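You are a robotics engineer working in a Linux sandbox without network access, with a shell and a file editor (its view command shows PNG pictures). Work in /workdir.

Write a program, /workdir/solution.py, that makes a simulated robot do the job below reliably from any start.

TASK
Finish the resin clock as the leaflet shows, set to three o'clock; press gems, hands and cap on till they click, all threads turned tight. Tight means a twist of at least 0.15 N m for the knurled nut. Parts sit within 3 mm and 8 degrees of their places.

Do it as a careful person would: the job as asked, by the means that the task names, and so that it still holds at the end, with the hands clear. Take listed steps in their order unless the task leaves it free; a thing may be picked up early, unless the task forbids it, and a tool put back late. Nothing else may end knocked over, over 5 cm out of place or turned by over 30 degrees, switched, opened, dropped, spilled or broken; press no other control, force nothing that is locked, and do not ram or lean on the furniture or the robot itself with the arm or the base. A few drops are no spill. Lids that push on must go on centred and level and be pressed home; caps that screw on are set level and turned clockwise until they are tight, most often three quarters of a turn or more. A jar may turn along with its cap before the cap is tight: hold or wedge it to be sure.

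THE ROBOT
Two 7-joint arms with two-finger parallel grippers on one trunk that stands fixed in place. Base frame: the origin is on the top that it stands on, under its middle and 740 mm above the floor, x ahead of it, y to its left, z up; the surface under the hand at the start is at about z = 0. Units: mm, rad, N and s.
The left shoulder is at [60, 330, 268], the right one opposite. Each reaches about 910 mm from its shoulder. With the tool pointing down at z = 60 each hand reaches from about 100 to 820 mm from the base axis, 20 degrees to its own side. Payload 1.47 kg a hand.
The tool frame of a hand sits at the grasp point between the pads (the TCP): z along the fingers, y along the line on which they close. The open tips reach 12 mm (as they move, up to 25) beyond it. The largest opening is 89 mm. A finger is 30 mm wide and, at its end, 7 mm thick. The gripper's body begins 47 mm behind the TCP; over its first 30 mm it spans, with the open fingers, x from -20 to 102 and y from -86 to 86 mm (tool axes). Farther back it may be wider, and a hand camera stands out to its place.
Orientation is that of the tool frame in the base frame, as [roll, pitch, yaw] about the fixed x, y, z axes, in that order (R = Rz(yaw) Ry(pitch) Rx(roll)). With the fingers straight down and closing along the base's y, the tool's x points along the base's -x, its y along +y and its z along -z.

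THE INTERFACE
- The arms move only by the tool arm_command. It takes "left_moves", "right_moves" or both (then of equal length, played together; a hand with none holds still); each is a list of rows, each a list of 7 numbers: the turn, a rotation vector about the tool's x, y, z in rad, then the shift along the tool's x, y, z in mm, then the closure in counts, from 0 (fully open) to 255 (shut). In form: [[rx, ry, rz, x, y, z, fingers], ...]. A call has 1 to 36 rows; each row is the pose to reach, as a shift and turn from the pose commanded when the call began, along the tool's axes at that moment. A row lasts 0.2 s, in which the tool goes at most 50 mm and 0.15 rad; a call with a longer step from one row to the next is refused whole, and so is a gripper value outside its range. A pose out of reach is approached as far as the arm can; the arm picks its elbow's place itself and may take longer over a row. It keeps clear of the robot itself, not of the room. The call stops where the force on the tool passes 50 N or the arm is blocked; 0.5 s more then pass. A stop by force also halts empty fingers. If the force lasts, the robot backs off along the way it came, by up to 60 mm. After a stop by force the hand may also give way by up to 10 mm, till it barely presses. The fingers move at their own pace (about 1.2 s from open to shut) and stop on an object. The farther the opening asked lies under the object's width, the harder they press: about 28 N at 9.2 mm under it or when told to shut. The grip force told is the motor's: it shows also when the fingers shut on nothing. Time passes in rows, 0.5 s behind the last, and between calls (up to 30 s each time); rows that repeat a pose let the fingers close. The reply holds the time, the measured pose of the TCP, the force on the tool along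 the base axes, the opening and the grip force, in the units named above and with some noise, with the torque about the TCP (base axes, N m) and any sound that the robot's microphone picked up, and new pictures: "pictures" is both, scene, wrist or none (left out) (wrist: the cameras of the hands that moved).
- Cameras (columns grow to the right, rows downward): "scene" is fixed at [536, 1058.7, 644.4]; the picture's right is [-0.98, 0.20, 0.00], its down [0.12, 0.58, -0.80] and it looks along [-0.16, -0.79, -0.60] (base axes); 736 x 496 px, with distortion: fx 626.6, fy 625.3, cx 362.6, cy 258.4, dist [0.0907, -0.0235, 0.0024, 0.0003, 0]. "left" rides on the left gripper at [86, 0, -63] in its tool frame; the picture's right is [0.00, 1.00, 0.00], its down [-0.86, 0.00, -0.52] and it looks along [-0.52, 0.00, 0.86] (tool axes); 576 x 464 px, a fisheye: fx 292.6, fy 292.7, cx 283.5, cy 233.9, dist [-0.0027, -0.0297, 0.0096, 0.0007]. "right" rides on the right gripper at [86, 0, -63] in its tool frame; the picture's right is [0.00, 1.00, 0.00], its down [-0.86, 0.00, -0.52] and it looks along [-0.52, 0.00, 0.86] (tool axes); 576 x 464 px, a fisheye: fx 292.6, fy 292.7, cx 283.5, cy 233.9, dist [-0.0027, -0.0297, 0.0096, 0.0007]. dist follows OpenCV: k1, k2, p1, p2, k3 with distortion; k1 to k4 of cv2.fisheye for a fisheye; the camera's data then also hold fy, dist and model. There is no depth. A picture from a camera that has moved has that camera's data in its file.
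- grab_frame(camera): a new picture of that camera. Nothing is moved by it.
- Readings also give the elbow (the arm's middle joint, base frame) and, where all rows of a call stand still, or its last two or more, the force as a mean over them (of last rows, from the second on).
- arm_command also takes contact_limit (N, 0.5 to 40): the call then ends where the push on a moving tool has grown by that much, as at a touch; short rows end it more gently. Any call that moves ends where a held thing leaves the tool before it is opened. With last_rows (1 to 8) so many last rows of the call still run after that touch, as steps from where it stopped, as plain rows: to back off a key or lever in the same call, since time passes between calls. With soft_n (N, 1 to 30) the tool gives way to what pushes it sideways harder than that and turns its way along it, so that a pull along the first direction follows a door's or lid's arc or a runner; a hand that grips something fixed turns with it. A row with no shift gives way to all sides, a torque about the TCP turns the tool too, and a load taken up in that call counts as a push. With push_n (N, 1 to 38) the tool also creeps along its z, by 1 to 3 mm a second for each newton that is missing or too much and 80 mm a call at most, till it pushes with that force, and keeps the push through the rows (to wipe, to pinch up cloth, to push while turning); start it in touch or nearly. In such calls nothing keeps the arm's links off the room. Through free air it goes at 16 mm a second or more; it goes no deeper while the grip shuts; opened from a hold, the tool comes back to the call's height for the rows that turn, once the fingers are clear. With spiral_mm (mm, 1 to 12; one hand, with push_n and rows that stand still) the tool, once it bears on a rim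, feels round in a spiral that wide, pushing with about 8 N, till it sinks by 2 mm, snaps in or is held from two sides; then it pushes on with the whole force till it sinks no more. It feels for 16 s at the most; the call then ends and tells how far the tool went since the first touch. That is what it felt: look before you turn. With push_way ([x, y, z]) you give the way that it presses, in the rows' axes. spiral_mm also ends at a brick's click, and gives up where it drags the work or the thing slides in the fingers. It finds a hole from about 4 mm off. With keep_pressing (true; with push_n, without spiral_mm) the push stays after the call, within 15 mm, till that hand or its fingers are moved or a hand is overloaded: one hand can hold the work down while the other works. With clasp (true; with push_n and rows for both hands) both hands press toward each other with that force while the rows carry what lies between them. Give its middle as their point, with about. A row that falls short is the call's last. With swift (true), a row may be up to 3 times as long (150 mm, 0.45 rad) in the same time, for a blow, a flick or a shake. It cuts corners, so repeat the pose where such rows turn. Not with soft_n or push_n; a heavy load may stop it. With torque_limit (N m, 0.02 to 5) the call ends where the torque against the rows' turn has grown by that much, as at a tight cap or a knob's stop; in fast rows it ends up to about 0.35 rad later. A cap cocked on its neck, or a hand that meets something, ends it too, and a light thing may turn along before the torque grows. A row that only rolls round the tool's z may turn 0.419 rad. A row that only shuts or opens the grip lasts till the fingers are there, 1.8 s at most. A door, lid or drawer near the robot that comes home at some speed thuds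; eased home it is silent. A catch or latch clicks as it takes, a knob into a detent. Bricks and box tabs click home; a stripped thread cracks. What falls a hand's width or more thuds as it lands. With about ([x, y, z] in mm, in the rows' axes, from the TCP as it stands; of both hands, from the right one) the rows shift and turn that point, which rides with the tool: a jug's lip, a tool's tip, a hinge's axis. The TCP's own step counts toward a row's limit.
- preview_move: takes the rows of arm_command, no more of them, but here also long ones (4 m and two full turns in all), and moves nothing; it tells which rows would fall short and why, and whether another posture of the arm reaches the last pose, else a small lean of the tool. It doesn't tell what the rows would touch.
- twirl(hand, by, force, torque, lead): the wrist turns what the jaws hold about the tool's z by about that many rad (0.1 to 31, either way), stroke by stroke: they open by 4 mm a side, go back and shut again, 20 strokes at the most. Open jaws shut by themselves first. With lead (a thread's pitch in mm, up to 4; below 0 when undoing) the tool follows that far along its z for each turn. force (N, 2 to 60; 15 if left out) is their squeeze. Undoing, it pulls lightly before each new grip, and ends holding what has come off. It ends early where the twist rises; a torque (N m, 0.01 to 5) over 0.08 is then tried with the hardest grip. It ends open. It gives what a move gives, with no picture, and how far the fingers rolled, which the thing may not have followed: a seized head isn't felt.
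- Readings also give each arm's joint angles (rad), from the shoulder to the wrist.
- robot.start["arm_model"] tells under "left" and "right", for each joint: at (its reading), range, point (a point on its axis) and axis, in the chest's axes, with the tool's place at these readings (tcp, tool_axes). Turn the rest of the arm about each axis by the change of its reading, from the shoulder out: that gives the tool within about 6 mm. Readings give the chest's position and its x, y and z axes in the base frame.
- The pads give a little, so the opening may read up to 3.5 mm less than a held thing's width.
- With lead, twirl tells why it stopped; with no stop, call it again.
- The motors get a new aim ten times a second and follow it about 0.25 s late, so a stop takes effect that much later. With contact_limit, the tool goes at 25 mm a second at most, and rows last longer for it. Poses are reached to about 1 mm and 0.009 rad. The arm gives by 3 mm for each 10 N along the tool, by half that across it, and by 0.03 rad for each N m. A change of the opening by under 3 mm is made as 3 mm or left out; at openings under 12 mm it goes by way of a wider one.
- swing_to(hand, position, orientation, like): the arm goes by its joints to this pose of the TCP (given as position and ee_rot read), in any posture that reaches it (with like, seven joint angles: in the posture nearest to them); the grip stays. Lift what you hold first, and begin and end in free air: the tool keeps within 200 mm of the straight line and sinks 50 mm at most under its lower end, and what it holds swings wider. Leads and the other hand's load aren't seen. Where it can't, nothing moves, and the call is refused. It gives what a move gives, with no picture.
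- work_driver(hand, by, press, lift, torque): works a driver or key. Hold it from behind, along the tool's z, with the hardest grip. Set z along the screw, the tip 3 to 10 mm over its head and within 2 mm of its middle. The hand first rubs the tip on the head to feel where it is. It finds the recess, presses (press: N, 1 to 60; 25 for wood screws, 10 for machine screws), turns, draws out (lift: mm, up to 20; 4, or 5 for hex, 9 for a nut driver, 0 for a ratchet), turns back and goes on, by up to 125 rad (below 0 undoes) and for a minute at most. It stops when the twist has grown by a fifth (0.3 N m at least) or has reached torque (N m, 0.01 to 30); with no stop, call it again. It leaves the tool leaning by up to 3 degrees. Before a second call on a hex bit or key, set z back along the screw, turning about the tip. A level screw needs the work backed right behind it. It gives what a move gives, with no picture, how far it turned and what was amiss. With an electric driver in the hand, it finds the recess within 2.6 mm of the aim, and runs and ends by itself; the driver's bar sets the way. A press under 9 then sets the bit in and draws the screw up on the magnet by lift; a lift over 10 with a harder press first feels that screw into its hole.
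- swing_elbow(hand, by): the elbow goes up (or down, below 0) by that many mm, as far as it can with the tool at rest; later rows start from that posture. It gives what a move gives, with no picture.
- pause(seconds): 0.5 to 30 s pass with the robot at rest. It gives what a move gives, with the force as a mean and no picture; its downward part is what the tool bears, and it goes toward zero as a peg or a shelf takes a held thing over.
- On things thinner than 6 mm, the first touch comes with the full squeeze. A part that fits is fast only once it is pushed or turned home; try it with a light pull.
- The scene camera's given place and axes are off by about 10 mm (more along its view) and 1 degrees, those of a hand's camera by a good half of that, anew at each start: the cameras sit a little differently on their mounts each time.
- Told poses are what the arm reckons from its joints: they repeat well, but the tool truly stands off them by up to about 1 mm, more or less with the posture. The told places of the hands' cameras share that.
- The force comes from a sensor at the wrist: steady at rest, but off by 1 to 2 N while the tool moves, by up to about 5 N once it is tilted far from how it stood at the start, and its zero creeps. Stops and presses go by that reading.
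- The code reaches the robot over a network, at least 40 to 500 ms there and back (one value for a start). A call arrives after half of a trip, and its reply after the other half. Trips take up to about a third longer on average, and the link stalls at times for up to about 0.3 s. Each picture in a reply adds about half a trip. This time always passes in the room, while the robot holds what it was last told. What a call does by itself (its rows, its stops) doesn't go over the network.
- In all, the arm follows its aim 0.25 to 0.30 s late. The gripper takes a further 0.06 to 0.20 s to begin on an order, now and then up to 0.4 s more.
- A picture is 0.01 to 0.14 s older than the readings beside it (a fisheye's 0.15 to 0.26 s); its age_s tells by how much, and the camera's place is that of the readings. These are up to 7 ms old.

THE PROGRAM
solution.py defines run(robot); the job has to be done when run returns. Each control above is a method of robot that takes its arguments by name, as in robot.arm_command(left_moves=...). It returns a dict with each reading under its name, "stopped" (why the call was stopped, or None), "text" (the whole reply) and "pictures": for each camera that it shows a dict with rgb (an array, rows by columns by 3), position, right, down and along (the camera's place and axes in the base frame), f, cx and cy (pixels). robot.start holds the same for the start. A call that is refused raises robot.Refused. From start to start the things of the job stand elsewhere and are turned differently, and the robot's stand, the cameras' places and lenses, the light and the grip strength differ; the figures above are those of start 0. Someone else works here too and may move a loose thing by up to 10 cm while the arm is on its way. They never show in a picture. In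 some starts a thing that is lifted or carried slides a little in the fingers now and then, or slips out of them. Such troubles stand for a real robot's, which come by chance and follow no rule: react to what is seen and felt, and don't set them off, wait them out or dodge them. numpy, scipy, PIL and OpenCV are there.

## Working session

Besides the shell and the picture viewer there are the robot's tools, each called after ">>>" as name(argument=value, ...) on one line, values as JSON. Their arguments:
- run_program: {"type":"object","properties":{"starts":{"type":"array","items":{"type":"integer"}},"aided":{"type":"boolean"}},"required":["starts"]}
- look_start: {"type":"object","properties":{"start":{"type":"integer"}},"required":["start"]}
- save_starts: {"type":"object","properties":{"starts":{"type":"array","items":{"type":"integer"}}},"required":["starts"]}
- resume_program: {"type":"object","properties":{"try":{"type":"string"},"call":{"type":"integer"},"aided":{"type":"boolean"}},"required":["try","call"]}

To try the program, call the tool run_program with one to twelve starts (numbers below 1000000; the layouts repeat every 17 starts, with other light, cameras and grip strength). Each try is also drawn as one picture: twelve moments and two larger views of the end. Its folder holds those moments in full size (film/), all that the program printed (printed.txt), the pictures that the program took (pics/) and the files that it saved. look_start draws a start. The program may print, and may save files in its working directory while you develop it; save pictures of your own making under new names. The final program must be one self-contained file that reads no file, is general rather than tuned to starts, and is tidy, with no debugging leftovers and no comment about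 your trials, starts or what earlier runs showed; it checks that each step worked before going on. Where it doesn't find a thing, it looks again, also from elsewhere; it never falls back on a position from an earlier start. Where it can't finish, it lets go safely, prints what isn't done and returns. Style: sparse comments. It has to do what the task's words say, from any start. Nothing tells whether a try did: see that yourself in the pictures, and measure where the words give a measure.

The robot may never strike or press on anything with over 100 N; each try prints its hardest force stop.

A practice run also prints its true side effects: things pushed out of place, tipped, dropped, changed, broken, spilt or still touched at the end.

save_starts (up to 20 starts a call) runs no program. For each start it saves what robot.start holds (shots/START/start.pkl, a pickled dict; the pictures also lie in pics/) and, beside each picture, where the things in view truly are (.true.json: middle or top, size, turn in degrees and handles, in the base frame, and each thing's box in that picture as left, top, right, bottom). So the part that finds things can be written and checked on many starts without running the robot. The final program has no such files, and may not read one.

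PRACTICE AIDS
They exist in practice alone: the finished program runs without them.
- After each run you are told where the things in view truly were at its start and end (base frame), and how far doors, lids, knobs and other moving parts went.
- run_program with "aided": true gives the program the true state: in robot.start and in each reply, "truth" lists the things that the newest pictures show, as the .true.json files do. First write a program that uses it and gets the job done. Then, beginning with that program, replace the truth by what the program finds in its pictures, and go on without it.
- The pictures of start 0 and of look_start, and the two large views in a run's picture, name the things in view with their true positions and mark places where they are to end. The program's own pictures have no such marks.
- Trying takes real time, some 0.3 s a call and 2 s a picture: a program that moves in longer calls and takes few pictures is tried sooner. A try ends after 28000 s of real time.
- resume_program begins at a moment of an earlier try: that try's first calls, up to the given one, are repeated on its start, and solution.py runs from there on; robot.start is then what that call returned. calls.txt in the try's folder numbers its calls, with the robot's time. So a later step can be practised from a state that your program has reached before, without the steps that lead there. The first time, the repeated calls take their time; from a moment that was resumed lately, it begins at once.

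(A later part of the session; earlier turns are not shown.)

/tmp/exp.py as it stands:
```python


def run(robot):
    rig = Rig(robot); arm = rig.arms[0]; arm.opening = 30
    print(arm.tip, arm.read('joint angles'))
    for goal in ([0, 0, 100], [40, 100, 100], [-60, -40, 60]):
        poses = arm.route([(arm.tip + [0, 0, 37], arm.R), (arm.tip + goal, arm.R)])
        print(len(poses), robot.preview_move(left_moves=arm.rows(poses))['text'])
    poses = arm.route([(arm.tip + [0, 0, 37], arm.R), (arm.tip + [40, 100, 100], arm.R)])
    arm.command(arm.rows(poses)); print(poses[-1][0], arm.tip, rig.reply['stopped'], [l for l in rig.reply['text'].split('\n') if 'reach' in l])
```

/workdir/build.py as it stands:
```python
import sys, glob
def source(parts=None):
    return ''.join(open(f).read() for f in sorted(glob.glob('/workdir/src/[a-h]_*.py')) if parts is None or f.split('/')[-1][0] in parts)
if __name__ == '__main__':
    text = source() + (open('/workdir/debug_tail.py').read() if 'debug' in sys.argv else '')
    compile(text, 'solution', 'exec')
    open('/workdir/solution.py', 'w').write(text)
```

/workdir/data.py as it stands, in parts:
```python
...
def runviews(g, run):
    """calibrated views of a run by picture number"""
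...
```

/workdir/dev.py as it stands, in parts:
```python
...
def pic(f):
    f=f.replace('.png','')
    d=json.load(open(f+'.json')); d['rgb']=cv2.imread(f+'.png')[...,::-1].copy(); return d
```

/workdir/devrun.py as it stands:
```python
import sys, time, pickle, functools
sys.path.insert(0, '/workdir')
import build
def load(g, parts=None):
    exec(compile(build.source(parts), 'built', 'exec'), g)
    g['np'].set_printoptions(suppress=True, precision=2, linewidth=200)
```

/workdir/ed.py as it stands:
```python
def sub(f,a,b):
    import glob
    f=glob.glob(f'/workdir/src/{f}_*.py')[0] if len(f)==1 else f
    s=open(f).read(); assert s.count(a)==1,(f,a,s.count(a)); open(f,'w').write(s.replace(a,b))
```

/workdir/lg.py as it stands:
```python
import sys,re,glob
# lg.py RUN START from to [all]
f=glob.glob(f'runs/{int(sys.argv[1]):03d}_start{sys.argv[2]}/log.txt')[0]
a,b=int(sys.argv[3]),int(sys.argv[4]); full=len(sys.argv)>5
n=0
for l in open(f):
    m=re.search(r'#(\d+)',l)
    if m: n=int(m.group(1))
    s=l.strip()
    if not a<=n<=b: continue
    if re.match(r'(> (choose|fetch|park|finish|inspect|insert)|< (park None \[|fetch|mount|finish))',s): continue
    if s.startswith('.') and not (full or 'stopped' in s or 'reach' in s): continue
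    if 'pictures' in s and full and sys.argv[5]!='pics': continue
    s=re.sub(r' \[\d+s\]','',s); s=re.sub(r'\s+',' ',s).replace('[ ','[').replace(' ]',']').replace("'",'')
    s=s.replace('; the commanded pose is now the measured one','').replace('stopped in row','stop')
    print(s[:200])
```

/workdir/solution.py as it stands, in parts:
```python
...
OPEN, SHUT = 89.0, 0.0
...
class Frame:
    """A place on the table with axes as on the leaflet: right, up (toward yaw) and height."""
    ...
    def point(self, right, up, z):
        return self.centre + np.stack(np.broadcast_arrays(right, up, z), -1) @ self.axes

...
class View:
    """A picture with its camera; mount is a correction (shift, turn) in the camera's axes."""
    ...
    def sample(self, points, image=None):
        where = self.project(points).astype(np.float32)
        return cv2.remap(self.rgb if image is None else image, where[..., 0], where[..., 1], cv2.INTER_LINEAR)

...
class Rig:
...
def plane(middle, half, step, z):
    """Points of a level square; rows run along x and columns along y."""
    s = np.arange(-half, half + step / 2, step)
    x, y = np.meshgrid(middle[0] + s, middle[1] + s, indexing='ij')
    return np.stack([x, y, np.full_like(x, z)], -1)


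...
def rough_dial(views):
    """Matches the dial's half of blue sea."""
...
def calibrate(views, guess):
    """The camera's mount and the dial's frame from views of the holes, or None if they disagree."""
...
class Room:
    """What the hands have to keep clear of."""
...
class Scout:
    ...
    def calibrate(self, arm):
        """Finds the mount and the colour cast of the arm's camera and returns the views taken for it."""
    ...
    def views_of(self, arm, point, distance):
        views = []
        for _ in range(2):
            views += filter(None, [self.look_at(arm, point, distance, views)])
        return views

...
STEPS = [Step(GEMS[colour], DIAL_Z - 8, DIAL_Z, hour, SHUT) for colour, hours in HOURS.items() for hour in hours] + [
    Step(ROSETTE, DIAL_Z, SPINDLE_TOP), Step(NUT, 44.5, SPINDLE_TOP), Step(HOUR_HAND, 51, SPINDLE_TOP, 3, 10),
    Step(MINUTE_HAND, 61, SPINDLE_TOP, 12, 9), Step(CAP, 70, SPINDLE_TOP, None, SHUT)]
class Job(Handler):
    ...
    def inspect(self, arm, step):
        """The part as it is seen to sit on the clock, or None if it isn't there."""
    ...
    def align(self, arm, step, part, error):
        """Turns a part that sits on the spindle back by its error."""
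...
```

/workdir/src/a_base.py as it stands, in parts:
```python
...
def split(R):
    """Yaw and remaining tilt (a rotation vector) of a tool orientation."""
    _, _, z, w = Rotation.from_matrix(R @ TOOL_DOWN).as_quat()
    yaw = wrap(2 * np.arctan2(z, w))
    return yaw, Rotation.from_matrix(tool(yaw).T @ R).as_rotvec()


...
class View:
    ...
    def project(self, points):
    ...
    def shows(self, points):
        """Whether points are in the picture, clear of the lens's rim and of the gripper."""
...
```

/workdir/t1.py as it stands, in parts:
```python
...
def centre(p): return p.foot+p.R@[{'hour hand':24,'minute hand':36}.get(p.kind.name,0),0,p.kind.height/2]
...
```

```bash
cd /workdir; ls runs/032_start26; python3 lg.py 32 26 0 2000 all | grep -E "twirl|tighten|nut" | cut -c1-220 | tail -22; echo; python3 lg.py 32 21 0 2000 all | grep -B22 -A18 "< press False" | cut -c1-170
```

```text
calls.txt
cases.pkl
film
film.png
log.txt
pics
printed.txt
solution.py
. #650 1563 r twirl {by: 6.283185307179586, torque: 0.25, lead: 0.75} [373.9 -219. 44.5] F [1.5 0.5 0.5] g 35.1 fingers rolled: 6.283
. #652 1594 r twirl {by: 6.283185307179586, torque: 0.25, lead: 0.75} [373.9 -219.2 43.2] F [1.9 0.6 0.4] g 35.6 fingers rolled: 6.283
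. #655 1625 r twirl {by: 6.283185307179586, torque: 0.25, lead: 0.75} [373.8 -219.6 42.8] F [1.7 0.9 0.6] g 34.4 fingers rolled: 6.283
. #658 1656 r twirl {by: 6.283185307179586, torque: 0.25, lead: 0.75} [374. -219.3 42.9] F [1.7 0.5 0.5] g 34.4 fingers rolled: 6.283
. #662 1695 r twirl {by: 6.283185307179586, torque: 0.25, lead: 0.75} [373.7 -219.7 42.8] F [1.7 0.6 0.5] g 34.4 fingers rolled: 5.934 stopped: the twist at the wrist rose to the torque asked for
< tighten True
truth [(pink rosette, [374.0, -218.0, 36.0], 89.0, 0), (knurled nut, [375.0, -219.0, 45.0], -44.0, 0), (hour hand, [392.0, -236.0, 57.0], -46.0, 0)]
truth [(pink rosette, [375.0, -218.0, 36.0], 89.0, 0), (knurled nut, [375.0, -219.0, 45.0], -44.0, 0), (hour hand, [392.0, -236.0, 56.0], -46.0, 0)]
> examine #698 r <minute hand [598.5 -303.6 4.5] yaw 200 tilt 0 fl 0 m 0.72 s 525 mg 477>
< examine <minute hand [599.1 -304. 4.5] yaw 199 tilt 0 fl 0 m 0.87 s 844 mg 423>
truth [(minute hand, [566.0, -317.0, 5.0], 109.0, 0)]
< choose <grip minute hand yaw 34 lean 0.00 swing 0.00 depth 2.0 tip [599.1 -304. 2.5] open 28>
> take #701 r <grip minute hand yaw 34 lean 0.00 swing 0.00 depth 2.0 tip [599.1 -304. 2.5] open 28>
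> mount #709 r minute hand at 12
! held [(minute hand, array([35. , 8.8, -0.4]), -45.0, 0)]
< inspect <minute hand [374.9 -217.2 65.5] yaw 45 tilt 0 fl 61 m 0.77 s 790 mg 0>
truth [(pink rosette, [374.0, -218.0, 36.0], 89.0, 0), (knurled nut, [375.0, -219.0, 45.0], -44.0, 0), (hour hand, [391.0, -236.0, 56.0], -46.0, 0), (minute hand, [400.0, -194.0, 63.0], -46.0, 5)]
> press #725 r minute hand at 12 [374.5 -218.4 65.9]
< inspect <minute hand [375.4 -216.4 65.5] yaw 46 tilt 0 fl 61 m 0.79 s 757 mg 0>
truth [(pink rosette, [374.0, -218.0, 36.0], 89.0, 0), (knurled nut, [375.0, -219.0, 45.0], -44.0, 0), (hour hand, [392.0, -236.0, 56.0], -46.0, 0), (minute hand, [399.0, -192.0, 65.0], -43.0, 0)]
truth [(pink rosette, [374.0, -218.0, 36.0], 89.0, 0), (knurled nut, [375.0, -219.0, 45.0], -44.0, 0)]
truth [(pink rosette, [374.0, -218.0, 36.0], 89.0, 0), (knurled nut, [375.0, -219.0, 45.0], -44.0, 0)]

! held []
. #661 1672 r {contact_limit: 4.0} [375.9 -148.9 77.2] F [-0.6 0. 0.3] g 14.0 TOUCH
. #662 1674 r {push_n: 10} [376.1 -148.6 74.1] F [-3.1 -3.5 11.2] g 14.0
. #663 1676 r {push_n: 14} [376.5 -148.6 73.7] F [-4.3 -3.7 13.7] g 14.0
< insert True
. #664 1678 r [376.2 -148.5 73.8] F [-0.7 0. 0.5] g 25.7
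. #665 1680 r [375.3 -148.2 97.5] F [-0.4 0.3 0.6] g 25.7
. #666 1682 r [375.6 -148.9 146.6] F [-0.5 -0.1 0.4] g 25.7
< inspect <cap [376. -149.5 76.] yaw 45 tilt 0 fl 70 m 0.71 s 147 mg 0>
truth [(pink rosette, [376.0, -148.0, 36.0], -90.0, 0), (knurled nut, [376.0, -148.0, 44.0], 128.0, 0)]
> press #667 r cap [376.2 -148.7 77.3]
. #668 1685 r [376. -148.6 94.4] F [-0.6 -0.1 0.6] g 0.0
. #669 1688 r {contact_limit: 4.0} [376.4 -148.7 82.3] F [-0.9 0. 1.1] g 0.0 TOUCH
. #670 1690 r {push_n: 14} [377.3 -148.4 81.8] F [-5.9 -2.7 13.4] g 0.0
. #671 1692 r {push_n: 22} [377.6 -148.2 80.8] F [-9.2 -3.9 21.7] g 0.0
. #672 1694 r {push_n: 30} [377.6 -148.3 80.7] F [-12.6 -5.7 29.9] g 0.0
. #673 1696 r {push_n: 38} [377.6 -148.2 80.5] F [-16. -7.6 37.3] g 0.0
. #674 1697 r [377.6 -148.3 80.5] F [-17.1 -8.2 39.7] g 0.0
. #675 1698 r [377.6 -148.3 80.5] F [-18.2 -8.8 42.2] g 0.0
. #676 1700 r [377.6 -148.2 80.6] F [-7.4 -2.6 18.2] g 0.0
. #677 1702 r [377.7 -148.3 80.5] F [-0.5 0.1 0.6] g 30.0
. #678 1704 r [376.5 -149.3 102.4] F [-0.9 -0.1 0.4] g 30.0
< press False
. #679 1706 r [374.9 -148. 146.7] F [-0.7 0.1 0.4] g 30.0
< inspect <cap [376.3 -149.3 76.] yaw 45 tilt 0 fl 70 m 0.69 s 140 mg 0>
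truth [(pink rosette, [376.0, -148.0, 36.0], -90.0, 0), (knurled nut, [376.0, -148.0, 44.0], 128.0, 0)]
> press #680 r cap [376.3 -149.3 76.]
. #681 1710 r [377. -149.8 95.1] F [-0.7 0.3 0.8] g 0.0
. #682 1713 r {contact_limit: 4.0} [376.1 -149.3 80.6] F [-0.4 -0.3 2.] g 0.0
. #683 1715 r {push_n: 14} [376.3 -149.2 80.5] F [-5.3 -2.8 12.9] g 0.0
. #684 1717 r {push_n: 22} [376.3 -149.2 80.4] F [-9.8 -5.2 22.4] g 0.0 heard: snap
. #685 1718 r [376. -149.2 82.2] F [-0.7 -0.1 0.4] g 0.0
. #686 1720 r [375.9 -149.3 82.] F [-0.6 -0.2 0.3] g 30.0
. #687 1722 r [375.8 -148.7 112.7] F [-0.7 0.2 0.2] g 30.0
< press True
. #688 1724 r [375.4 -148.9 145.9] F [-0.6 0.1 0.5] g 30.0
< inspect <cap [375.7 -149.1 76.] yaw 45 tilt 0 fl 70 m 0.69 s 145 mg 0>
truth [(pink rosette, [376.0, -148.0, 36.0], -90.0, 0), (knurled nut, [376.0, -148.0, 44.0], 128.0, 0)]
. #690 1726 r [375.3 -148.9 199.9] F [-0.7 0. 0.8] g 30.0
```

```bash
cd /workdir; python3 lg.py 32 27 0 2000 | grep -B10 -A75 "< insert False" | cut -c1-190
```

```text
< inspect <green gem [283.4 -193.5 36.5] yaw 165 tilt 0 fl 24 m 0.74 s 215 mg 0>
truth [(green gem, [284.0, -194.0, 35.0], 101.0, 0)]
> examine #622 r <rosette [504.8 -557.7 4.] yaw 0 tilt 0 fl 0 m 0.91 s 1439 mg inf>
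< examine <rosette [504.3 -558.2 4.] yaw 45 tilt 0 fl 0 m 0.94 s 1758 mg inf>
truth [(pink rosette, [505.0, -558.0, 4.0], -90.0, 0)]
< choose <grip rosette yaw 67 lean 0.00 swing 0.00 depth 2.5 tip [504.3 -558.2 1.5] open 55>
> take #625 r <grip rosette yaw 67 lean 0.00 swing 0.00 depth 2.5 tip [504.3 -558.2 1.5] open 55>
. #632 1199 r [504.6 -557.7 27.5] F [-0.2 -0.5 0.5] g 27.1 stop 4 (right hand): the held thing left the tool
< take True
> mount #632 r rosette
< insert False
< inspect None
> search #646 r [374.8 -218.8 36.]
< search None
> survey #653 False
< survey None
<rosette [498.4 -554.8 4.] yaw 10 tilt 0 fl 0 m 0.90 s 1376 mg inf>
<minute hand [429. -135.7 36.5] yaw 228 tilt 0 fl 32 m 0.90 s 795 mg 69>
<hour hand [-88.9 96.8 4.5] yaw 270 tilt 0 fl 0 m 0.67 s 730 mg 74>
<hour hand [709.9 -505.3 4.5] yaw 65 tilt 0 fl 0 m 0.76 s 507 mg 381>
<nut [608.1 -468.5 4.5] yaw 0 tilt 0 fl 0 m 0.82 s 456 mg 991>
<cap [523.6 -436.6 6.] yaw 0 tilt 0 fl 0 m 0.72 s 185 mg 766>
<minute hand [644.9 -322.2 4.5] yaw 163 tilt 0 fl 0 m 0.56 s 176 mg 191>
! no reach [483.4 -561. 56.5] 27: joint 7 at its end (1 is at the shoulder); short by 2.0 mm and 0.192 rad; another posture of the arm reac
> examine #694 r <rosette [498.4 -554.8 4.] yaw 10 tilt 0 fl 0 m 0.90 s 1376 mg inf>
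< examine <rosette [497.7 -554.8 4.] yaw 9 tilt 0 fl 0 m 0.93 s 1788 mg inf>
truth [(pink rosette, [498.0, -556.0, 4.0], -80.0, 0)]
< choose <grip rosette yaw 32 lean 0.00 swing 0.00 depth 2.5 tip [497.7 -554.8 1.5] open 55>
> take #697 r <grip rosette yaw 32 lean 0.00 swing 0.00 depth 2.5 tip [497.7 -554.8 1.5] open 55>
< take True
> mount #704 r rosette
! held [(pink rosette, array([0.4, 0.2, -0.1]), 90.0, 0)]
< insert True
< inspect <rosette [374.1 -219.1 36.] yaw 45 tilt 0 fl 32 m 0.84 s 1219 mg 0>
truth [(pink rosette, [375.0, -219.0, 36.0], 90.0, 0)]
> examine #722 r <nut [608.1 -468.5 4.5] yaw 0 tilt 0 fl 0 m 0.82 s 456 mg 991>
< examine <nut [607.4 -469.1 4.5] yaw 0 tilt 0 fl 0 m 0.67 s 512 mg 599>
truth [(knurled nut, [608.0, -469.0, 5.0], 145.0, 0)]
< choose <grip nut yaw 30 lean 0.00 swing 0.00 depth 1.2 tip [607.4 -469.1 3.3] open 36>
> take #725 r <grip nut yaw 30 lean 0.00 swing 0.00 depth 1.2 tip [607.4 -469.1 3.3] open 36>
< take True
> mount #733 r nut
! held [(knurled nut, array([0.4, -0.3, 0.2]), -53.0, 0)]
< insert True
< inspect <nut [375.9 -216.9 49.] yaw 45 tilt 0 fl 44 m 0.60 s 254 mg 0>
truth [(pink rosette, [374.0, -219.0, 36.0], 90.0, 0), (knurled nut, [374.0, -219.0, 49.0], -53.0, 0)]
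> tighten #747 r nut [374.2 -218.6 49.]
. #763 1621 r twirl {by: 6.283185307179586, torque: 0.25, lead: 0.75} [374.7 -219.2 42.7] F [-0.2 -0.3 0.8] g 34.3 q [-0.4 -0.2 0.8 2.7 0.2 0.6 2.1] fingers rolled: 5.742 stopped: the twist 
< tighten True
> examine #768 r <hour hand [709.9 -505.3 4.5] yaw 65 tilt 0 fl 0 m 0.76 s 507 mg 381>
< examine <hour hand [710.2 -505.4 4.5] yaw 65 tilt 0 fl 0 m 0.85 s 746 mg 302>
truth [(hour hand, [720.0, -484.0, 5.0], 65.0, 0)]
< choose <grip hour hand yaw 245 lean 0.00 swing 0.00 depth 2.0 tip [710.2 -505.4 2.5] open 28>
> take #774 r <grip hour hand yaw 245 lean 0.00 swing 0.00 depth 2.0 tip [710.2 -505.4 2.5] open 28>
< take True
> mount #781 r hour hand at 3
! held [(hour hand, array([23.4, -4.8, -0.4]), -35.0, 1)]
< insert True
< inspect <hour hand [374. -217. 55.5] yaw 326 tilt 0 fl 51 m 0.84 s 622 mg 0>
truth [(pink rosette, [374.0, -219.0, 36.0], 89.0, 0), (knurled nut, [375.0, -219.0, 44.0], -42.0, 0), (hour hand, [395.0, -232.0, 57.0], -34.0, 0)]
> align #793 r hour hand at 3 <hour hand [374. -217. 55.5] yaw 326 tilt 0 fl 51 m 0.84 s 622 mg 0> 0.18784062587383232
< choose <grip hour hand yaw 146 lean 0.00 swing 0.00 depth 2.0 tip [374.8 -218.8 53.5] open 28>
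< align None
< inspect <hour hand [374.5 -216.7 55.5] yaw 313 tilt 0 fl 51 m 0.81 s 646 mg 0>
truth [(pink rosette, [375.0, -219.0, 36.0], 89.0, 0), (knurled nut, [375.0, -219.0, 44.0], -42.0, 0), (hour hand, [392.0, -236.0, 57.0], -45.0, 0)]
> press #801 r hour hand at 3 [374.5 -216.7 55.5]
< press True
< inspect <hour hand [374.1 -217.4 55.5] yaw 315 tilt 0 fl 51 m 0.81 s 628 mg 0>
truth [(pink rosette, [375.0, -219.0, 36.0], 89.0, 0), (knurled nut, [375.0, -219.0, 44.0], -42.0, 0), (hour hand, [392.0, -236.0, 56.0], -45.0, 0)]
> examine #814 r <minute hand [429. -135.7 36.5] yaw 228 tilt 0 fl 32 m 0.90 s 795 mg 69>
< examine None
> search #816 r [429. -135.7 36.5]
< search None
> examine #824 r <minute hand [644.9 -322.2 4.5] yaw 163 tilt 0 fl 0 m 0.56 s 176 mg 191>
< examine <minute hand [645.5 -322.5 4.5] yaw 163 tilt 0 fl 0 m 0.81 s 728 mg 456>
truth [(minute hand, [611.0, -312.0, 5.0], 74.0, 0)]
< choose <grip minute hand yaw 343 lean 0.00 swing 0.00 depth 2.0 tip [645.5 -322.5 2.5] open 28>
> take #827 r <grip minute hand yaw 343 lean 0.00 swing 0.00 depth 2.0 tip [645.5 -322.5 2.5] open 28>
< take True
> mount #836 r minute hand at 12
! held [(minute hand, array([36.4, -0.7, -0.1]), -43.0, 0)]
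. #843 1778 r {push_n: 10, spiral_mm: 4} [374.8 -218.6 64.] F [-0.2 -1.3 1.6] g 16.1 q [-0.4 -0.3 0.8 2.7 0.4 0.7 -0.7] the right tool went since the first touch: [0.2, 0.1, 0.1] stop 3 (rig
< insert True
< inspect <minute hand [377.1 -217.6 65.5] yaw 49 tilt 0 fl 61 m 0.80 s 693 mg 0>
truth [(pink rosette, [375.0, -219.0, 36.0], 90.0, 0), (knurled nut, [375.0, -218.0, 44.0], -41.0, 0), (hour hand, [393.0, -235.0, 56.0], -44.0, 0), (minute hand, [399.0, -192.0, 63.0], -42.
> press #848 r minute hand at 12 [375.3 -218.6 65.5]
```

```bash
cd /workdir; cat near.py; ls runs/032_start27/pics | wc -l; grep -c "'pictures': 'wrist'" runs/032_start27/log.txt; awk '/> survey #653/{print n} /pictures.: .wrist/{n++}' runs/032_start27/log.txt; python3 lg.py 32 27 653 693 pics | grep pictures | cut -c1-100; ls runs/032_start27/pics | sed -n '200,204p'
```

```text
# near.py RUN START x y z first last [half]: crops around a place from pictures taken near it
import sys,glob
from devrun import load
load(globals(),'abcd')
import data
run=glob.glob(f'runs/{int(sys.argv[1]):03d}_start{sys.argv[2]}')[0]; c=np.array(sys.argv[3:6],float); a,b=map(int,sys.argv[6:8]); h=int(sys.argv[8]) if len(sys.argv)>8 else 70
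dial,V,ns=data.runviews(globals(),run); ims=[]
for n in ns:
    if a<=n<=b:
        v=V(n)
        if not v.shows(c) or norm(v.p-c)>400: continue
        u=v.project(c).round().astype(int)
        im=cv2.copyMakeBorder(v.rgb,h,h,h,h,0)[u[1]:u[1]+2*h,u[0]:u[0]+2*h,::-1]
        im=cv2.resize(im,(300,300),interpolation=cv2.INTER_CUBIC); cv2.putText(im,str(n),(3,20),0,.7,(0,255,255),2); ims.append(im)
ims=ims[:10]; ims+=[ims[0]*0]*(-len(ims)%5)
cv2.imwrite('v/a.png',np.vstack([np.hstack(ims[i:i+5]) for i in range(0,len(ims),5)]))
352
173
130
. #653 1243 r {pictures: wrist} [350.8 -276.2 200.5] F [0.2 0. 0.3] g 54.5
. #655 1247 r {pictures: wrist} [508.3 -551.9 230.8] F [-0.2 -0.4 0.8] g 54.5
. #659 1255 r {pictures: wrist} [508.9 -550.9 229.8] F [0. -0.3 0.5] g 54.5
. #661 1258 r {pictures: wrist} [315.9 -376.8 229.4] F [0.1 -0.4 0.7] g 54.5
. #666 1268 r {pictures: wrist} [315.9 -374.6 230.4] F [0.6 -0.5 0.9] g 54.5 e74
. #668 1272 r {pictures: wrist} [693.7 -366.8 230.4] F [0. -0.3 0.5] g 54.5
. #671 1278 r {pictures: wrist} [693.1 -367.1 229.7] F [0. -0.1 0.7] g 54.5 q [-0.6 0.8 0.9 1.1 -0.6
. #675 1286 r {pictures: wrist} [240.4 99.3 230.7] F [-0.1 -0.3 0.7] g 54.5 q [0.2 -0.1 0.9 2. 0. 1.
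. #680 1298 r {pictures: wrist} [177.7 125.6 219.4] F [-0.1 -0.3 0.5] g 54.5
. #683 1303 r {pictures: wrist} [97.6 -97.2 220.3] F [0.1 0. 0.9] g 54.5
. #688 1314 r {pictures: wrist} [-28.3 -97.5 219.6] F [0.1 -0.2 0.5] g 54.5 e144
501_right.png
505_right.json
505_right.png
512_right.json
512_right.png
```

```bash
cd /workdir; ls runs/032_start27/pics | grep png | sed -n '131,145p' | tr '\n' ' '; python3 - <<'EOF'
import glob,cv2,numpy as np
fs=sorted(glob.glob('runs/032_start27/pics/*.png'),key=lambda f:int(f.split('/')[-1].split('_')[0]))
fs=[f for f in fs if 'scene' not in f]
print(len(fs))
EOF
sed -n 1,40p data.py
```

```text
706_right.png 712_right.png 716_right.png 721_right.png 728_right.png 733_right.png 742_right.png 755_right.png 758_right.png 762_right.png 766_right.png 773_right.png 778_right.png 786_right.png 798_right.png 175
import glob, pickle, numpy as np, os
def sets(g, pat='runs/02[01]*/data.pkl'):
    View, Frame, plane = g['View'], g['Frame'], g['plane']
    for f in sorted(glob.glob(pat)):
        D=pickle.load(open(f,'rb')); D['name']=f.split('/')[1]
        d=list(D['dials'].values())[0]; dial=Frame(*d[0][:2],d[1])
        side=lambda m:[s for s,mm in D['mounts'].items() if np.allclose(m,mm)][0]
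        c=f.replace('data.pkl','recal.pkl')
        if not os.path.exists(c):
            pickle.dump({s:(lambda r:(r[0],r[1].centre,r[1].yaw))(g['calibrate']([View(p) for p,mm in D['survey'] if side(mm)==s],dial)) for s in D['mounts']},open(c,'wb'))
        cal=pickle.load(open(c,'rb')); d=list(cal.values())[0]; D['dial']=dial=Frame(*d[1][:2],d[2]); D['cal']=cal
        bal={}
        for s,m in D['mounts'].items():
            vs=[View(p,m) for p,mm in D['survey'] if side(mm)==s][:5]
            P=plane(dial.point(-35,60,0),15,3.,32)
            bal[s]=210/np.median(np.vstack([v.sample(P)[v.shows(P)] for v in vs]),0)
        mk=lambda p,m:View(p,cal[side(m)][0],bal[side(m)])
        D['views']=[mk(p,m) for p,m in D['survey']]
        D['near']={}
        for t,p,m,tr in D['close']:
            if 'cap' in t['name'] or any(x['name']==t['name'] and g['apart'](x['centre'],t['centre'])<3 for x in tr):
                D['near'].setdefault((t['name'],tuple(t['centre'])),(t,[]))[1].append(mk(p,m))
        yield D

def runviews(g, run):
    """calibrated views of a run by picture number"""
    import dev
    View=g['View']; files=sorted(glob.glob(f'{run}/pics/*.png')); out={}
    dial=g['rough_dial']([View(dev.pic(f)) for f in files[:3]])
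    for side in ('left','right'):
        fs=[f for f in files[3:] if side in f]
        if not fs: continue
        r=g['calibrate']([View(dev.pic(f)) for f in fs[:5]],dial)
        m,d=r; vs=[View(dev.pic(f),m) for f in fs[:5]]
        P=g['plane'](d.point(-35,60,0),15,3.,32); b=210/np.median(np.vstack([v.sample(P)[v.shows(P)] for v in vs]),0)
        for f in fs: out[int(f.split('/')[-1].split('_')[0])]=(f,m,b)
        if len(fs)>len(files)/2: dial=d
    return dial,(lambda n,gap=89.:View(dev.pic(out[n][0]),out[n][1],out[n][2],gap)),sorted(out)
def desc(x): return f'<{x.kind.name} {x.middle.round(1)} yaw {np.degrees(x.yaw) % 360:.0f} tilt {np.degrees(x.tilt):.0f} fl {x.floor:.0f} m {x.match:.2f} s {x.score:.0f} mg {x.margin:.0f}>'
```

```bash
cd /workdir; grep -E " 12(4[0-9]|5[0-9])\.[0-9] s| 131[0-9]\.[0-9] s" runs/032_start27/calls.txt | grep arm_c | sed -n '1p;$p'; python3 - <<'EOF'
import glob,cv2,numpy as np
fs=sorted(glob.glob('runs/032_start27/pics/*.png'),key=lambda f:int(f.split('/')[-1].split('_')[0]))
fs=[f for f in fs if 760<=int(f.split('/')[-1].split('_')[0])<=835]
print([f.split('/')[-1] for f in fs])
ims=[cv2.putText(cv2.resize(cv2.imread(f),(384,309),interpolation=cv2.INTER_AREA),f.split('/')[-1][:3],(3,20),0,.7,(0,255,255),2) for f in fs][-12:]
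ims+=[ims[0]*0]*(-len(ims)%4)
cv2.imwrite('v/a.png',np.vstack([np.hstack(ims[i:i+4]) for i in range(0,len(ims),4)]))
EOF
```

```text
779 1241.8 s arm_command
825 1313.7 s arm_command
['762_right.png', '766_right.png', '773_right.png', '778_right.png', '786_right.png', '798_right.png', '802_right.png', '806_right.png', '810_right.png', '822_right.png', '827_right.png', '833_right.png']
```

View /workdir/v/a.png

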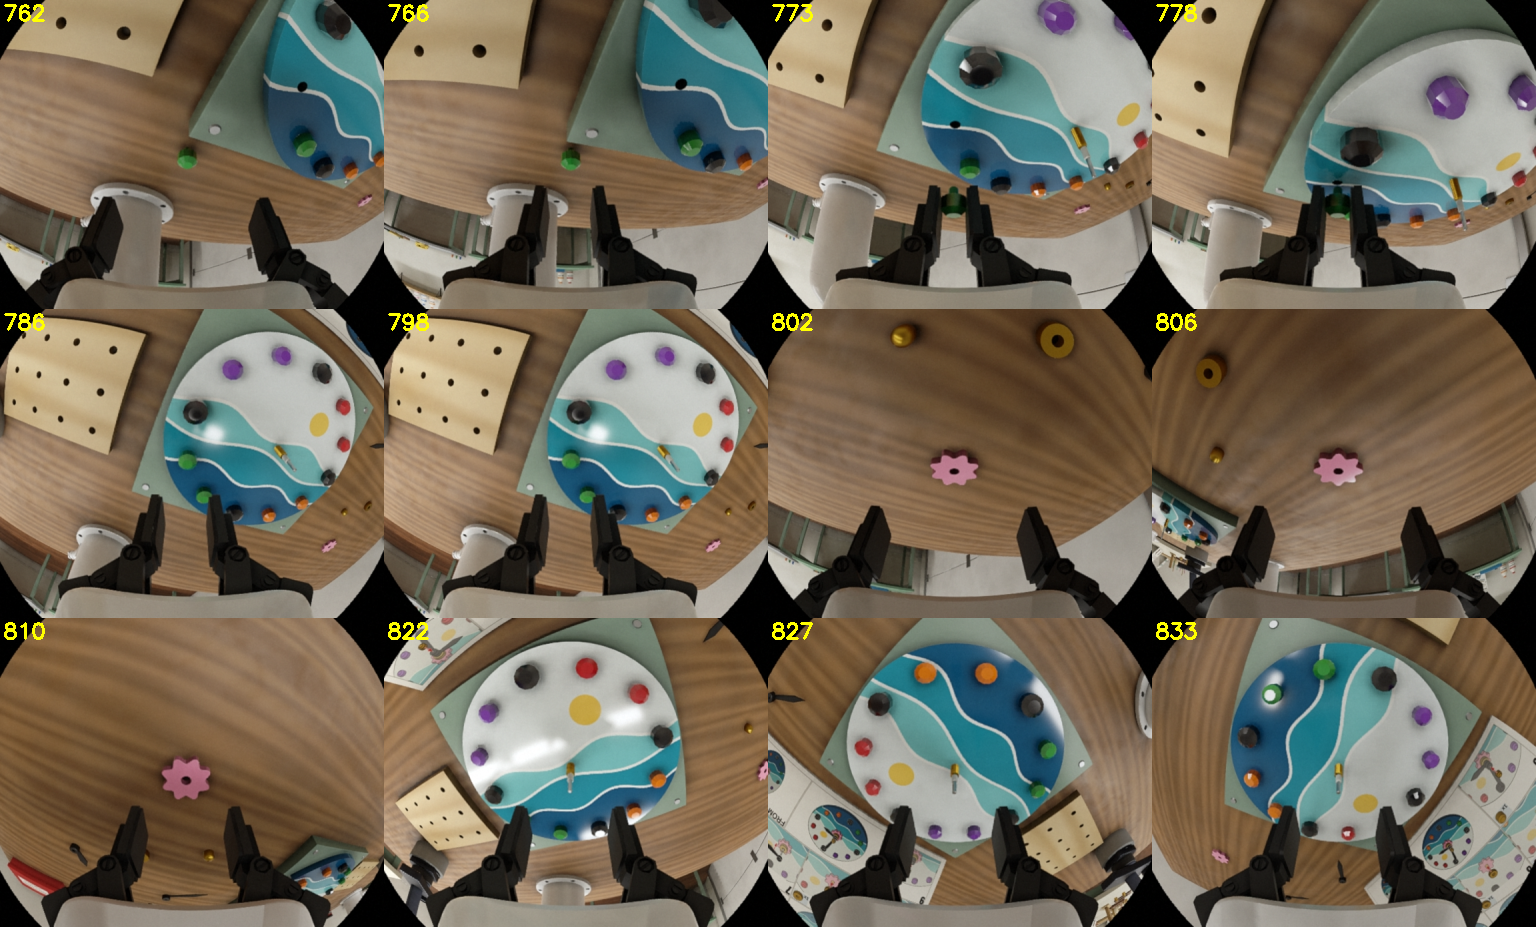

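```bash
cd /workdir; python3 - <<'EOF'
import glob,cv2,numpy as np
from devrun import load
load(globals(),'abcd')
import data
dial,V,ns=data.runviews(globals(),'runs/032_start27')
ns=[n for n in ns if n>833][:12]; ims=[]
for n in ns:
    v=V(n,54.5); im=v.rgb[...,::-1].copy()
    for p,c in (([429,-135.7,36.5],(0,0,255)),([-88.9,96.8,4.5],(255,0,255))):
        cv2.circle(im,tuple(v.project(np.array(p)).round().astype(int).tolist()),12,c,2 if v.shows(np.array(p)) else 1)
    ims.append(cv2.putText(cv2.resize(im,(384,309),interpolation=cv2.INTER_AREA),str(n),(3,20),0,.7,(0,255,255),2))
cv2.imwrite('v/a.png',np.vstack([np.hstack(ims[i:i+4]) for i in range(0,len(ims),4)]))
EOF
```

```text
(no output)
```

View /workdir/v/a.png

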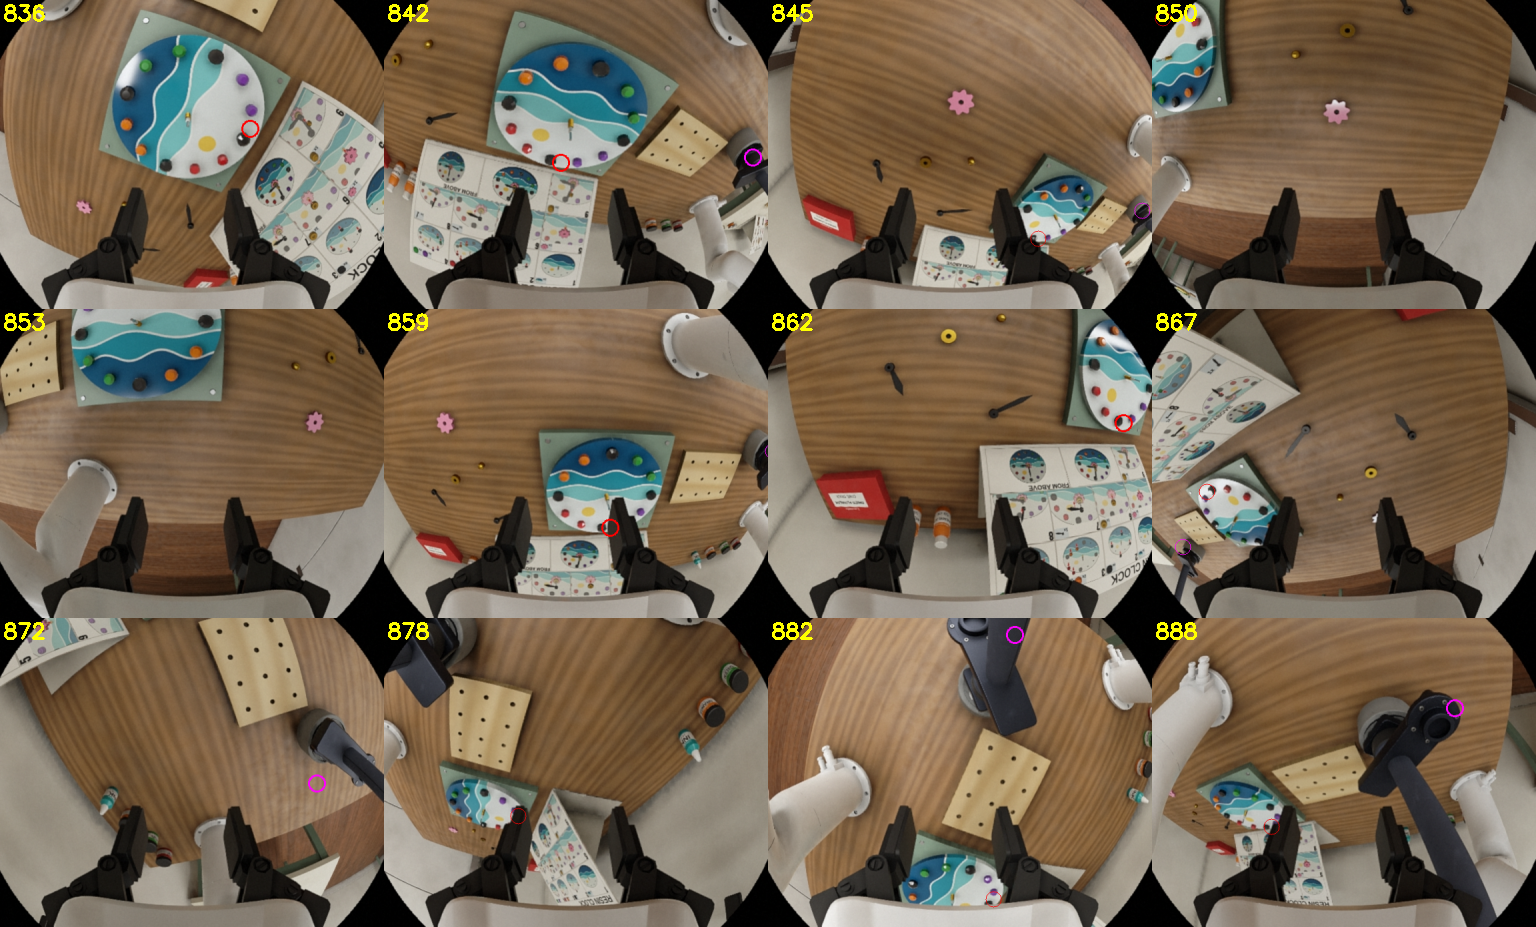

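```bash
cd /workdir; grep -l "> align" runs/0*/log.txt; for f in $(grep -l "> align" runs/0*/log.txt); do grep -B3 "> align" $f | grep -E "< press|> align" | cut -c1-120; done; python3 lg.py 32 26 725 745 all | cut -c1-120 | tail -22; grep -E " 18[3-9][0-9]\.[0-9] s" runs/032_start26/calls.txt | awk 'NR%3==0' | tr '\n' ';'
```

```text
runs/029_start10/log.txt
runs/029_start13/log.txt
runs/032_start27/log.txt
    > align #532 r minute hand at 12 <minute hand [ 377.3 -218.5   65.5] yaw 51 tilt 0 fl 61 m 0.79 s 687 mg 0> 0.102126
    > align #677 l minute hand at 12 <minute hand [413.8 191.3  65.5] yaw 320 tilt 0 fl 61 m 0.81 s 613 mg 0> 0.09087634
    > align #793 r hour hand at 3 <hour hand [ 374.  -217.    55.5] yaw 326 tilt 0 fl 51 m 0.84 s 622 mg 0> 0.1878406258
. #728 1848 r {push_n: 14} [375.4 -218.3 70.1] F [-2.8 -1.7 14.1] g 9.2
. #729 1851 r {push_n: 22} [376.6 -217.6 68.8] F [-2.7 -2.4 18.3] g 8.0 heard: snap
. #730 1852 r [373.7 -217.7 69.8] F [1.9 0.5 0.7] g 8.0
. #731 1854 r [375. -217.4 70.] F [1.7 0.6 0.8] g 30.0
. #732 1856 r [374.4 -217.7 100.7] F [1.5 0.5 0.6] g 30.0
< press True
. #733 1858 r [373.9 -219.3 135.] F [1.3 0.9 0.6] g 30.0
< inspect <minute hand [375.4 -216.4 65.5] yaw 46 tilt 0 fl 61 m 0.79 s 757 mg 0>
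truth [(pink rosette, [374.0, -218.0, 36.0], 89.0, 0), (knurled nut, [375.0, -219.0, 45.0], -44.0, 0), (hour hand, [392.
. #735 1864 r [596.2 -360.4 59.3] F [1.7 0.8 1.] g 88.8
> examine #736 r <cap [588.7 -375.7 6.] yaw 0 tilt 0 fl 0 m 0.67 s 207 mg 828>
. #737 1869 r [605.4 -375.9 110.] F [1.6 0.6 0.8] g 88.8
. #738 1870 r [604.9 -375.5 59.4] F [1.9 0.2 1.] g 88.8
< examine <cap [589.4 -375.7 6.] yaw 0 tilt 0 fl 0 m 0.57 s 240 mg 70>
truth []
< choose <grip cap yaw 45 lean 0.00 swing 0.00 depth 3.5 tip [589.4 -375.7 2.5] open 26>
> take #739 r <grip cap yaw 45 lean 0.00 swing 0.00 depth 3.5 tip [589.4 -375.7 2.5] open 26>
. #740 1876 r [597.4 -375.1 110.] F [1.3 0.4 0.9] g 26.0
. #741 1879 r [589.6 -376.4 84.3] F [1.6 0.8 1.1] g 26.0
. #742 1881 r [589.7 -376. 58.3] F [1.3 1. 1.] g 26.0 e60
. #744 1885 r {contact_limit: 8} [588.7 -375.7 17.4] F [1.2 1. 1.] g 26.0 e65
. #745 1888 r {contact_limit: 5} [588.5 -376.9 2.9] F [1.6 0.7 1.1] g 26.0 e68
877 1835.2 s arm_command;880 1839.3 s arm_command;883 1843.2 s arm_command;886 1851.0 s arm_command;889 1855.8 s arm_command;892 1859.0 s arm_command;895 1864.7 s arm_command;898 1870.0 s arm_command;901 1876.0 s arm_command;904 1881.8 s arm_command;907 1888.8 s arm_command;910 1892.9 s preview_move;
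```

```bash
cd /workdir; cat > /tmp/e1.py <<'EOF'
from ed import sub
sub('a', "(np.abs(u) < 0.0038 * self.gap)", "(np.abs(u) < 0.0038 * self.gap - 0.05)")
sub('a', """        return self.load is not None and self.gap > 0.6 * self.load.gap
""", """        return self.load is not None and self.gap > 0.6 * self.load.gap and 'left the tool' not in self.rig.reply['text']
""")
sub('e', """    def views_of(self, arm, point, distance):
        views = []
""", """    def views_of(self, arm, point, distance):
        arm.opening, views = OPEN, []
""")
sub('f', """        arm.load, arm.opening = None, OPEN
        self.search""", """        arm.load = None
        self.search""")
sub('g', "if abs(error) > np.radians(4.5):", "if abs(error) > np.radians(4.5 if fast else 3):")
EOF
PYTHONPATH=. python3 /tmp/e1.py; python3 - <<'EOF'
import glob,cv2,numpy as np,dev
from devrun import load
load(globals(),'abcd')
files=sorted(glob.glob('runs/032_start26/pics/*.png'))
dial=rough_dial([View(dev.pic(f)) for f in files[:3]])
fs=[f for f in files[3:] if 'right' in f]
m,d=calibrate([View(dev.pic(f)) for f in fs[:5]],dial)
vs=[View(dev.pic(f),m) for f in fs[:5]]
P=plane(d.point(-35,60,0),15,3.,32); b=210/np.median(np.vstack([v.sample(P)[v.shows(P)] for v in vs]),0)
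open('/tmp/exp.py','w').write(f'''

def run(robot):
    rig = Rig(robot); job = Job(rig); arm = rig.arms[1]; arm.opening = 30
    arm.mount, arm.balance = np.array({m.tolist()}), np.array({b.tolist()})
    dial = Frame({d.centre[0]}, {d.centre[1]}, {d.yaw}); job.room = Room(rig.arms, dial); job.dials[arm] = dial; job.arms = [arm]
    job.room.mounted = [s.part(dial) for s in STEPS[:-2]]; step = STEPS[-2]
    for e in (8, -5):
        part = job.inspect(arm, step)
        print('seen', np.degrees(part.yaw), [(t['name'], t['centre'], t['yaw']) for t in _S['truth'] if 'hand' in t['name'] or 'ros' in t['name']])
        job.align(arm, step, part, np.radians(e))
    part = job.inspect(arm, step)
    print('seen', np.degrees(part.yaw), [(t['name'], t['centre'], t['yaw']) for t in _S['truth'] if 'hand' in t['name'] or 'ros' in t['name']])
''')
EOF
python3 build.py debug; cat /tmp/exp.py >> solution.py
```

```text
(no output)
```

>>> resume_program(try="032_start26", call=892, aided=true)

```text
start 26: the program ran to its end; ended at 1892 s after 24 calls; force stops 0; side effects: none; picture: runs/033_start26/film.png
truly, at the start (base frame, mm): pink rosette middle [541.0, -586.0, 4.0], turned -74.0 degrees; red gem middle [297.0, 28.0, 11.0], turned 40.0 degrees; black gem middle [351.0, 5.0, 11.0], turned -42.0 degrees; orange gem middle [189.0, -271.0, 11.0], turned 35.0 degrees; orange gem middle [203.0, 101.0, 11.0], turned -45.0 degrees; black gem middle [168.0, -194.0, 11.0], turned 121.0 degrees; green gem middle [405.0, -43.0, 11.0], turned 170.0 degrees; green gem middle [264.0, 133.0, 11.0], turned -64.0 degrees; black gem middle [112.0, -135.0, 11.0], turned -139.0 degrees; purple gem middle [164.0, -301.0, 11.0], turned -179.0 degrees; purple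 gem middle [269.0, -121.0, 11.0], turned -79.0 degrees; black gem middle [335.0, -37.0, 11.0], turned 145.0 degrees; knurled nut middle [577.0, -443.0, 5.0], turned 134.0 degrees; hour hand middle [302.0, -539.0, 5.0], turned 76.0 degrees; minute hand middle [566.0, -317.0, 5.0], turned 109.0 degrees; spindle cap middle [590.0, -377.0, 7.0], turned 145.0 degrees
truly, at the end (base frame, mm): pink rosette middle [374.0, -218.0, 36.0], turned 89.0 degrees; red gem middle [466.0, -244.0, 35.0], turned 44.0 degrees; red gem middle [467.0, -195.0, 35.0], turned -140.0 degrees; black gem middle [443.0, -152.0, 35.0], turned 167.0 degrees; orange gem middle [398.0, -310.0, 35.0], turned -12.0 degrees; orange gem middle [349.0, -310.0, 35.0], turned 134.0 degrees; black gem middle [307.0, -285.0, 35.0], turned -121.0 degrees; green gem middle [283.0, -193.0, 35.0], turned 18.0 degrees; green gem middle [283.0, -242.0, 35.0], turned 160.0 degrees; black gem middle [308.0, -150.0, 35.0], turned 175.0 degrees; purple gem middle [401.0, -127.0, 35.0], turned -134.0 degrees; purple gem middle [351.0, -126.0, 35.0], turned -5.0 degrees; black gem middle [441.0, -286.0, 35.0], turned -141.0 degrees; knurled nut middle [375.0, -218.0, 45.0], turned -44.0 degrees; hour hand middle [392.0, -236.0, 56.0], turned -46.0 degrees; minute hand middle [399.0, -192.0, 65.0], turned -43.0 degrees
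seen -313.59991375221944 [('pink rosette', [374.0, -218.0, 36.0], 89.0), ('hour hand', [392.0, -236.0, 56.0], -46.0), ('minute hand', [399.0, -192.0, 65.0], -43.0)]
seen -311.401111427919 [('pink rosette', [374.0, -218.0, 36.0], 89.0), ('hour hand', [392.0, -236.0, 56.0], -46.0), ('minute hand', [399.0, -192.0, 65.0], -43.0)]
seen -311.11463253035356 [('pink rosette', [374.0, -218.0, 36.0], 89.0), ('hour hand', [392.0, -236.0, 56.0], -46.0), ('minute hand', [399.0, -192.0, 65.0], -43.0)]
```

```bash
cd /workdir; python3 lg.py 33 26 0 50 all | cut -c1-200
```

```text
. #1 1861 r [374.9 -217.8 136.1] F [1.6 0.9 0.7] g 30.0
< inspect <minute hand [375.4 -216.3 65.5] yaw 46 tilt 0 fl 61 m 0.81 s 736 mg 0>
truth [(pink rosette, [374.0, -218.0, 36.0], 89.0, 0), (knurled nut, [375.0, -219.0, 45.0], -44.0, 0), (hour hand, [392.0, -236.0, 56.0], -46.0, 0), (minute hand, [399.0, -192.0, 65.0], -43.0, 0)]
> align #2 r minute hand at 12 <minute hand [375.4 -216.3 65.5] yaw 46 tilt 0 fl 61 m 0.81 s 736 mg 0> 0.13962634015954636
< choose <grip minute hand yaw 226 lean 0.00 swing 0.00 depth 2.0 tip [373.9 -218.6 63.5] open 28>
. #3 1865 r [372.9 -218.7 90.3] F [1.4 0.7 1.3] g 26.7
. #4 1867 r [374.7 -218.4 63.7] F [1.8 0.7 0.9] g 26.7
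. #5 1868 r [373.9 -218.6 64.] F [1.1 0.4 1.2] g 26.7
. #6 1870 r [374. -219.2 63.8] F [2.5 -0.1 0.7] g 16.0
. #7 1871 r {torque_limit: 0.3} [374.6 -218.4 63.9] F [3.7 -1.4 0.8] g 15.5
. #8 1872 r [373.3 -217.5 63.8] F [1.7 0.6 0.8] g 27.6
. #9 1874 r [374. -217.6 94.3] F [1.7 0.4 1.] g 27.6
< align None
. #10 1876 r [373.9 -218.8 134.8] F [1.7 0.8 1.] g 27.6
< inspect <minute hand [376.6 -217.6 65.5] yaw 49 tilt 0 fl 61 m 0.75 s 723 mg 0>
truth [(pink rosette, [374.0, -218.0, 36.0], 89.0, 0), (knurled nut, [375.0, -219.0, 45.0], -44.0, 0), (hour hand, [392.0, -236.0, 56.0], -46.0, 0), (minute hand, [399.0, -192.0, 65.0], -43.0, 0)]
> align #11 r minute hand at 12 <minute hand [376.6 -217.6 65.5] yaw 49 tilt 0 fl 61 m 0.75 s 723 mg 0> -0.08726646259971647
< choose <grip minute hand yaw 229 lean 0.00 swing 0.00 depth 2.0 tip [373.9 -218.6 63.5] open 28>
. #12 1880 r [373.1 -218.9 90.6] F [1.4 1.3 0.7] g 27.6
. #13 1882 r [374.2 -218.9 63.5] F [1.5 0.7 1.1] g 27.6
. #14 1883 r [374.2 -218.9 63.7] F [1.9 0. 0.7] g 16.0
. #15 1885 r {torque_limit: 0.3} [374.5 -218.6 63.7] F [2.3 -1.8 1.3] g 16.0
. #16 1886 r [374.5 -218.6 63.6] F [1.5 0.8 0.9] g 27.6
. #17 1888 r [373.8 -217.8 93.3] F [1.6 0.5 0.8] g 27.6
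< align None
. #18 1890 r [373.7 -219. 135.8] F [1.6 0.7 0.8] g 27.6
< inspect <minute hand [376.9 -217.5 65.5] yaw 49 tilt 0 fl 61 m 0.77 s 704 mg 0>
truth [(pink rosette, [374.0, -218.0, 36.0], 89.0, 0), (knurled nut, [375.0, -218.0, 45.0], -44.0, 0), (hour hand, [392.0, -236.0, 56.0], -46.0, 0), (minute hand, [399.0, -192.0, 65.0], -43.0, 0)]
```

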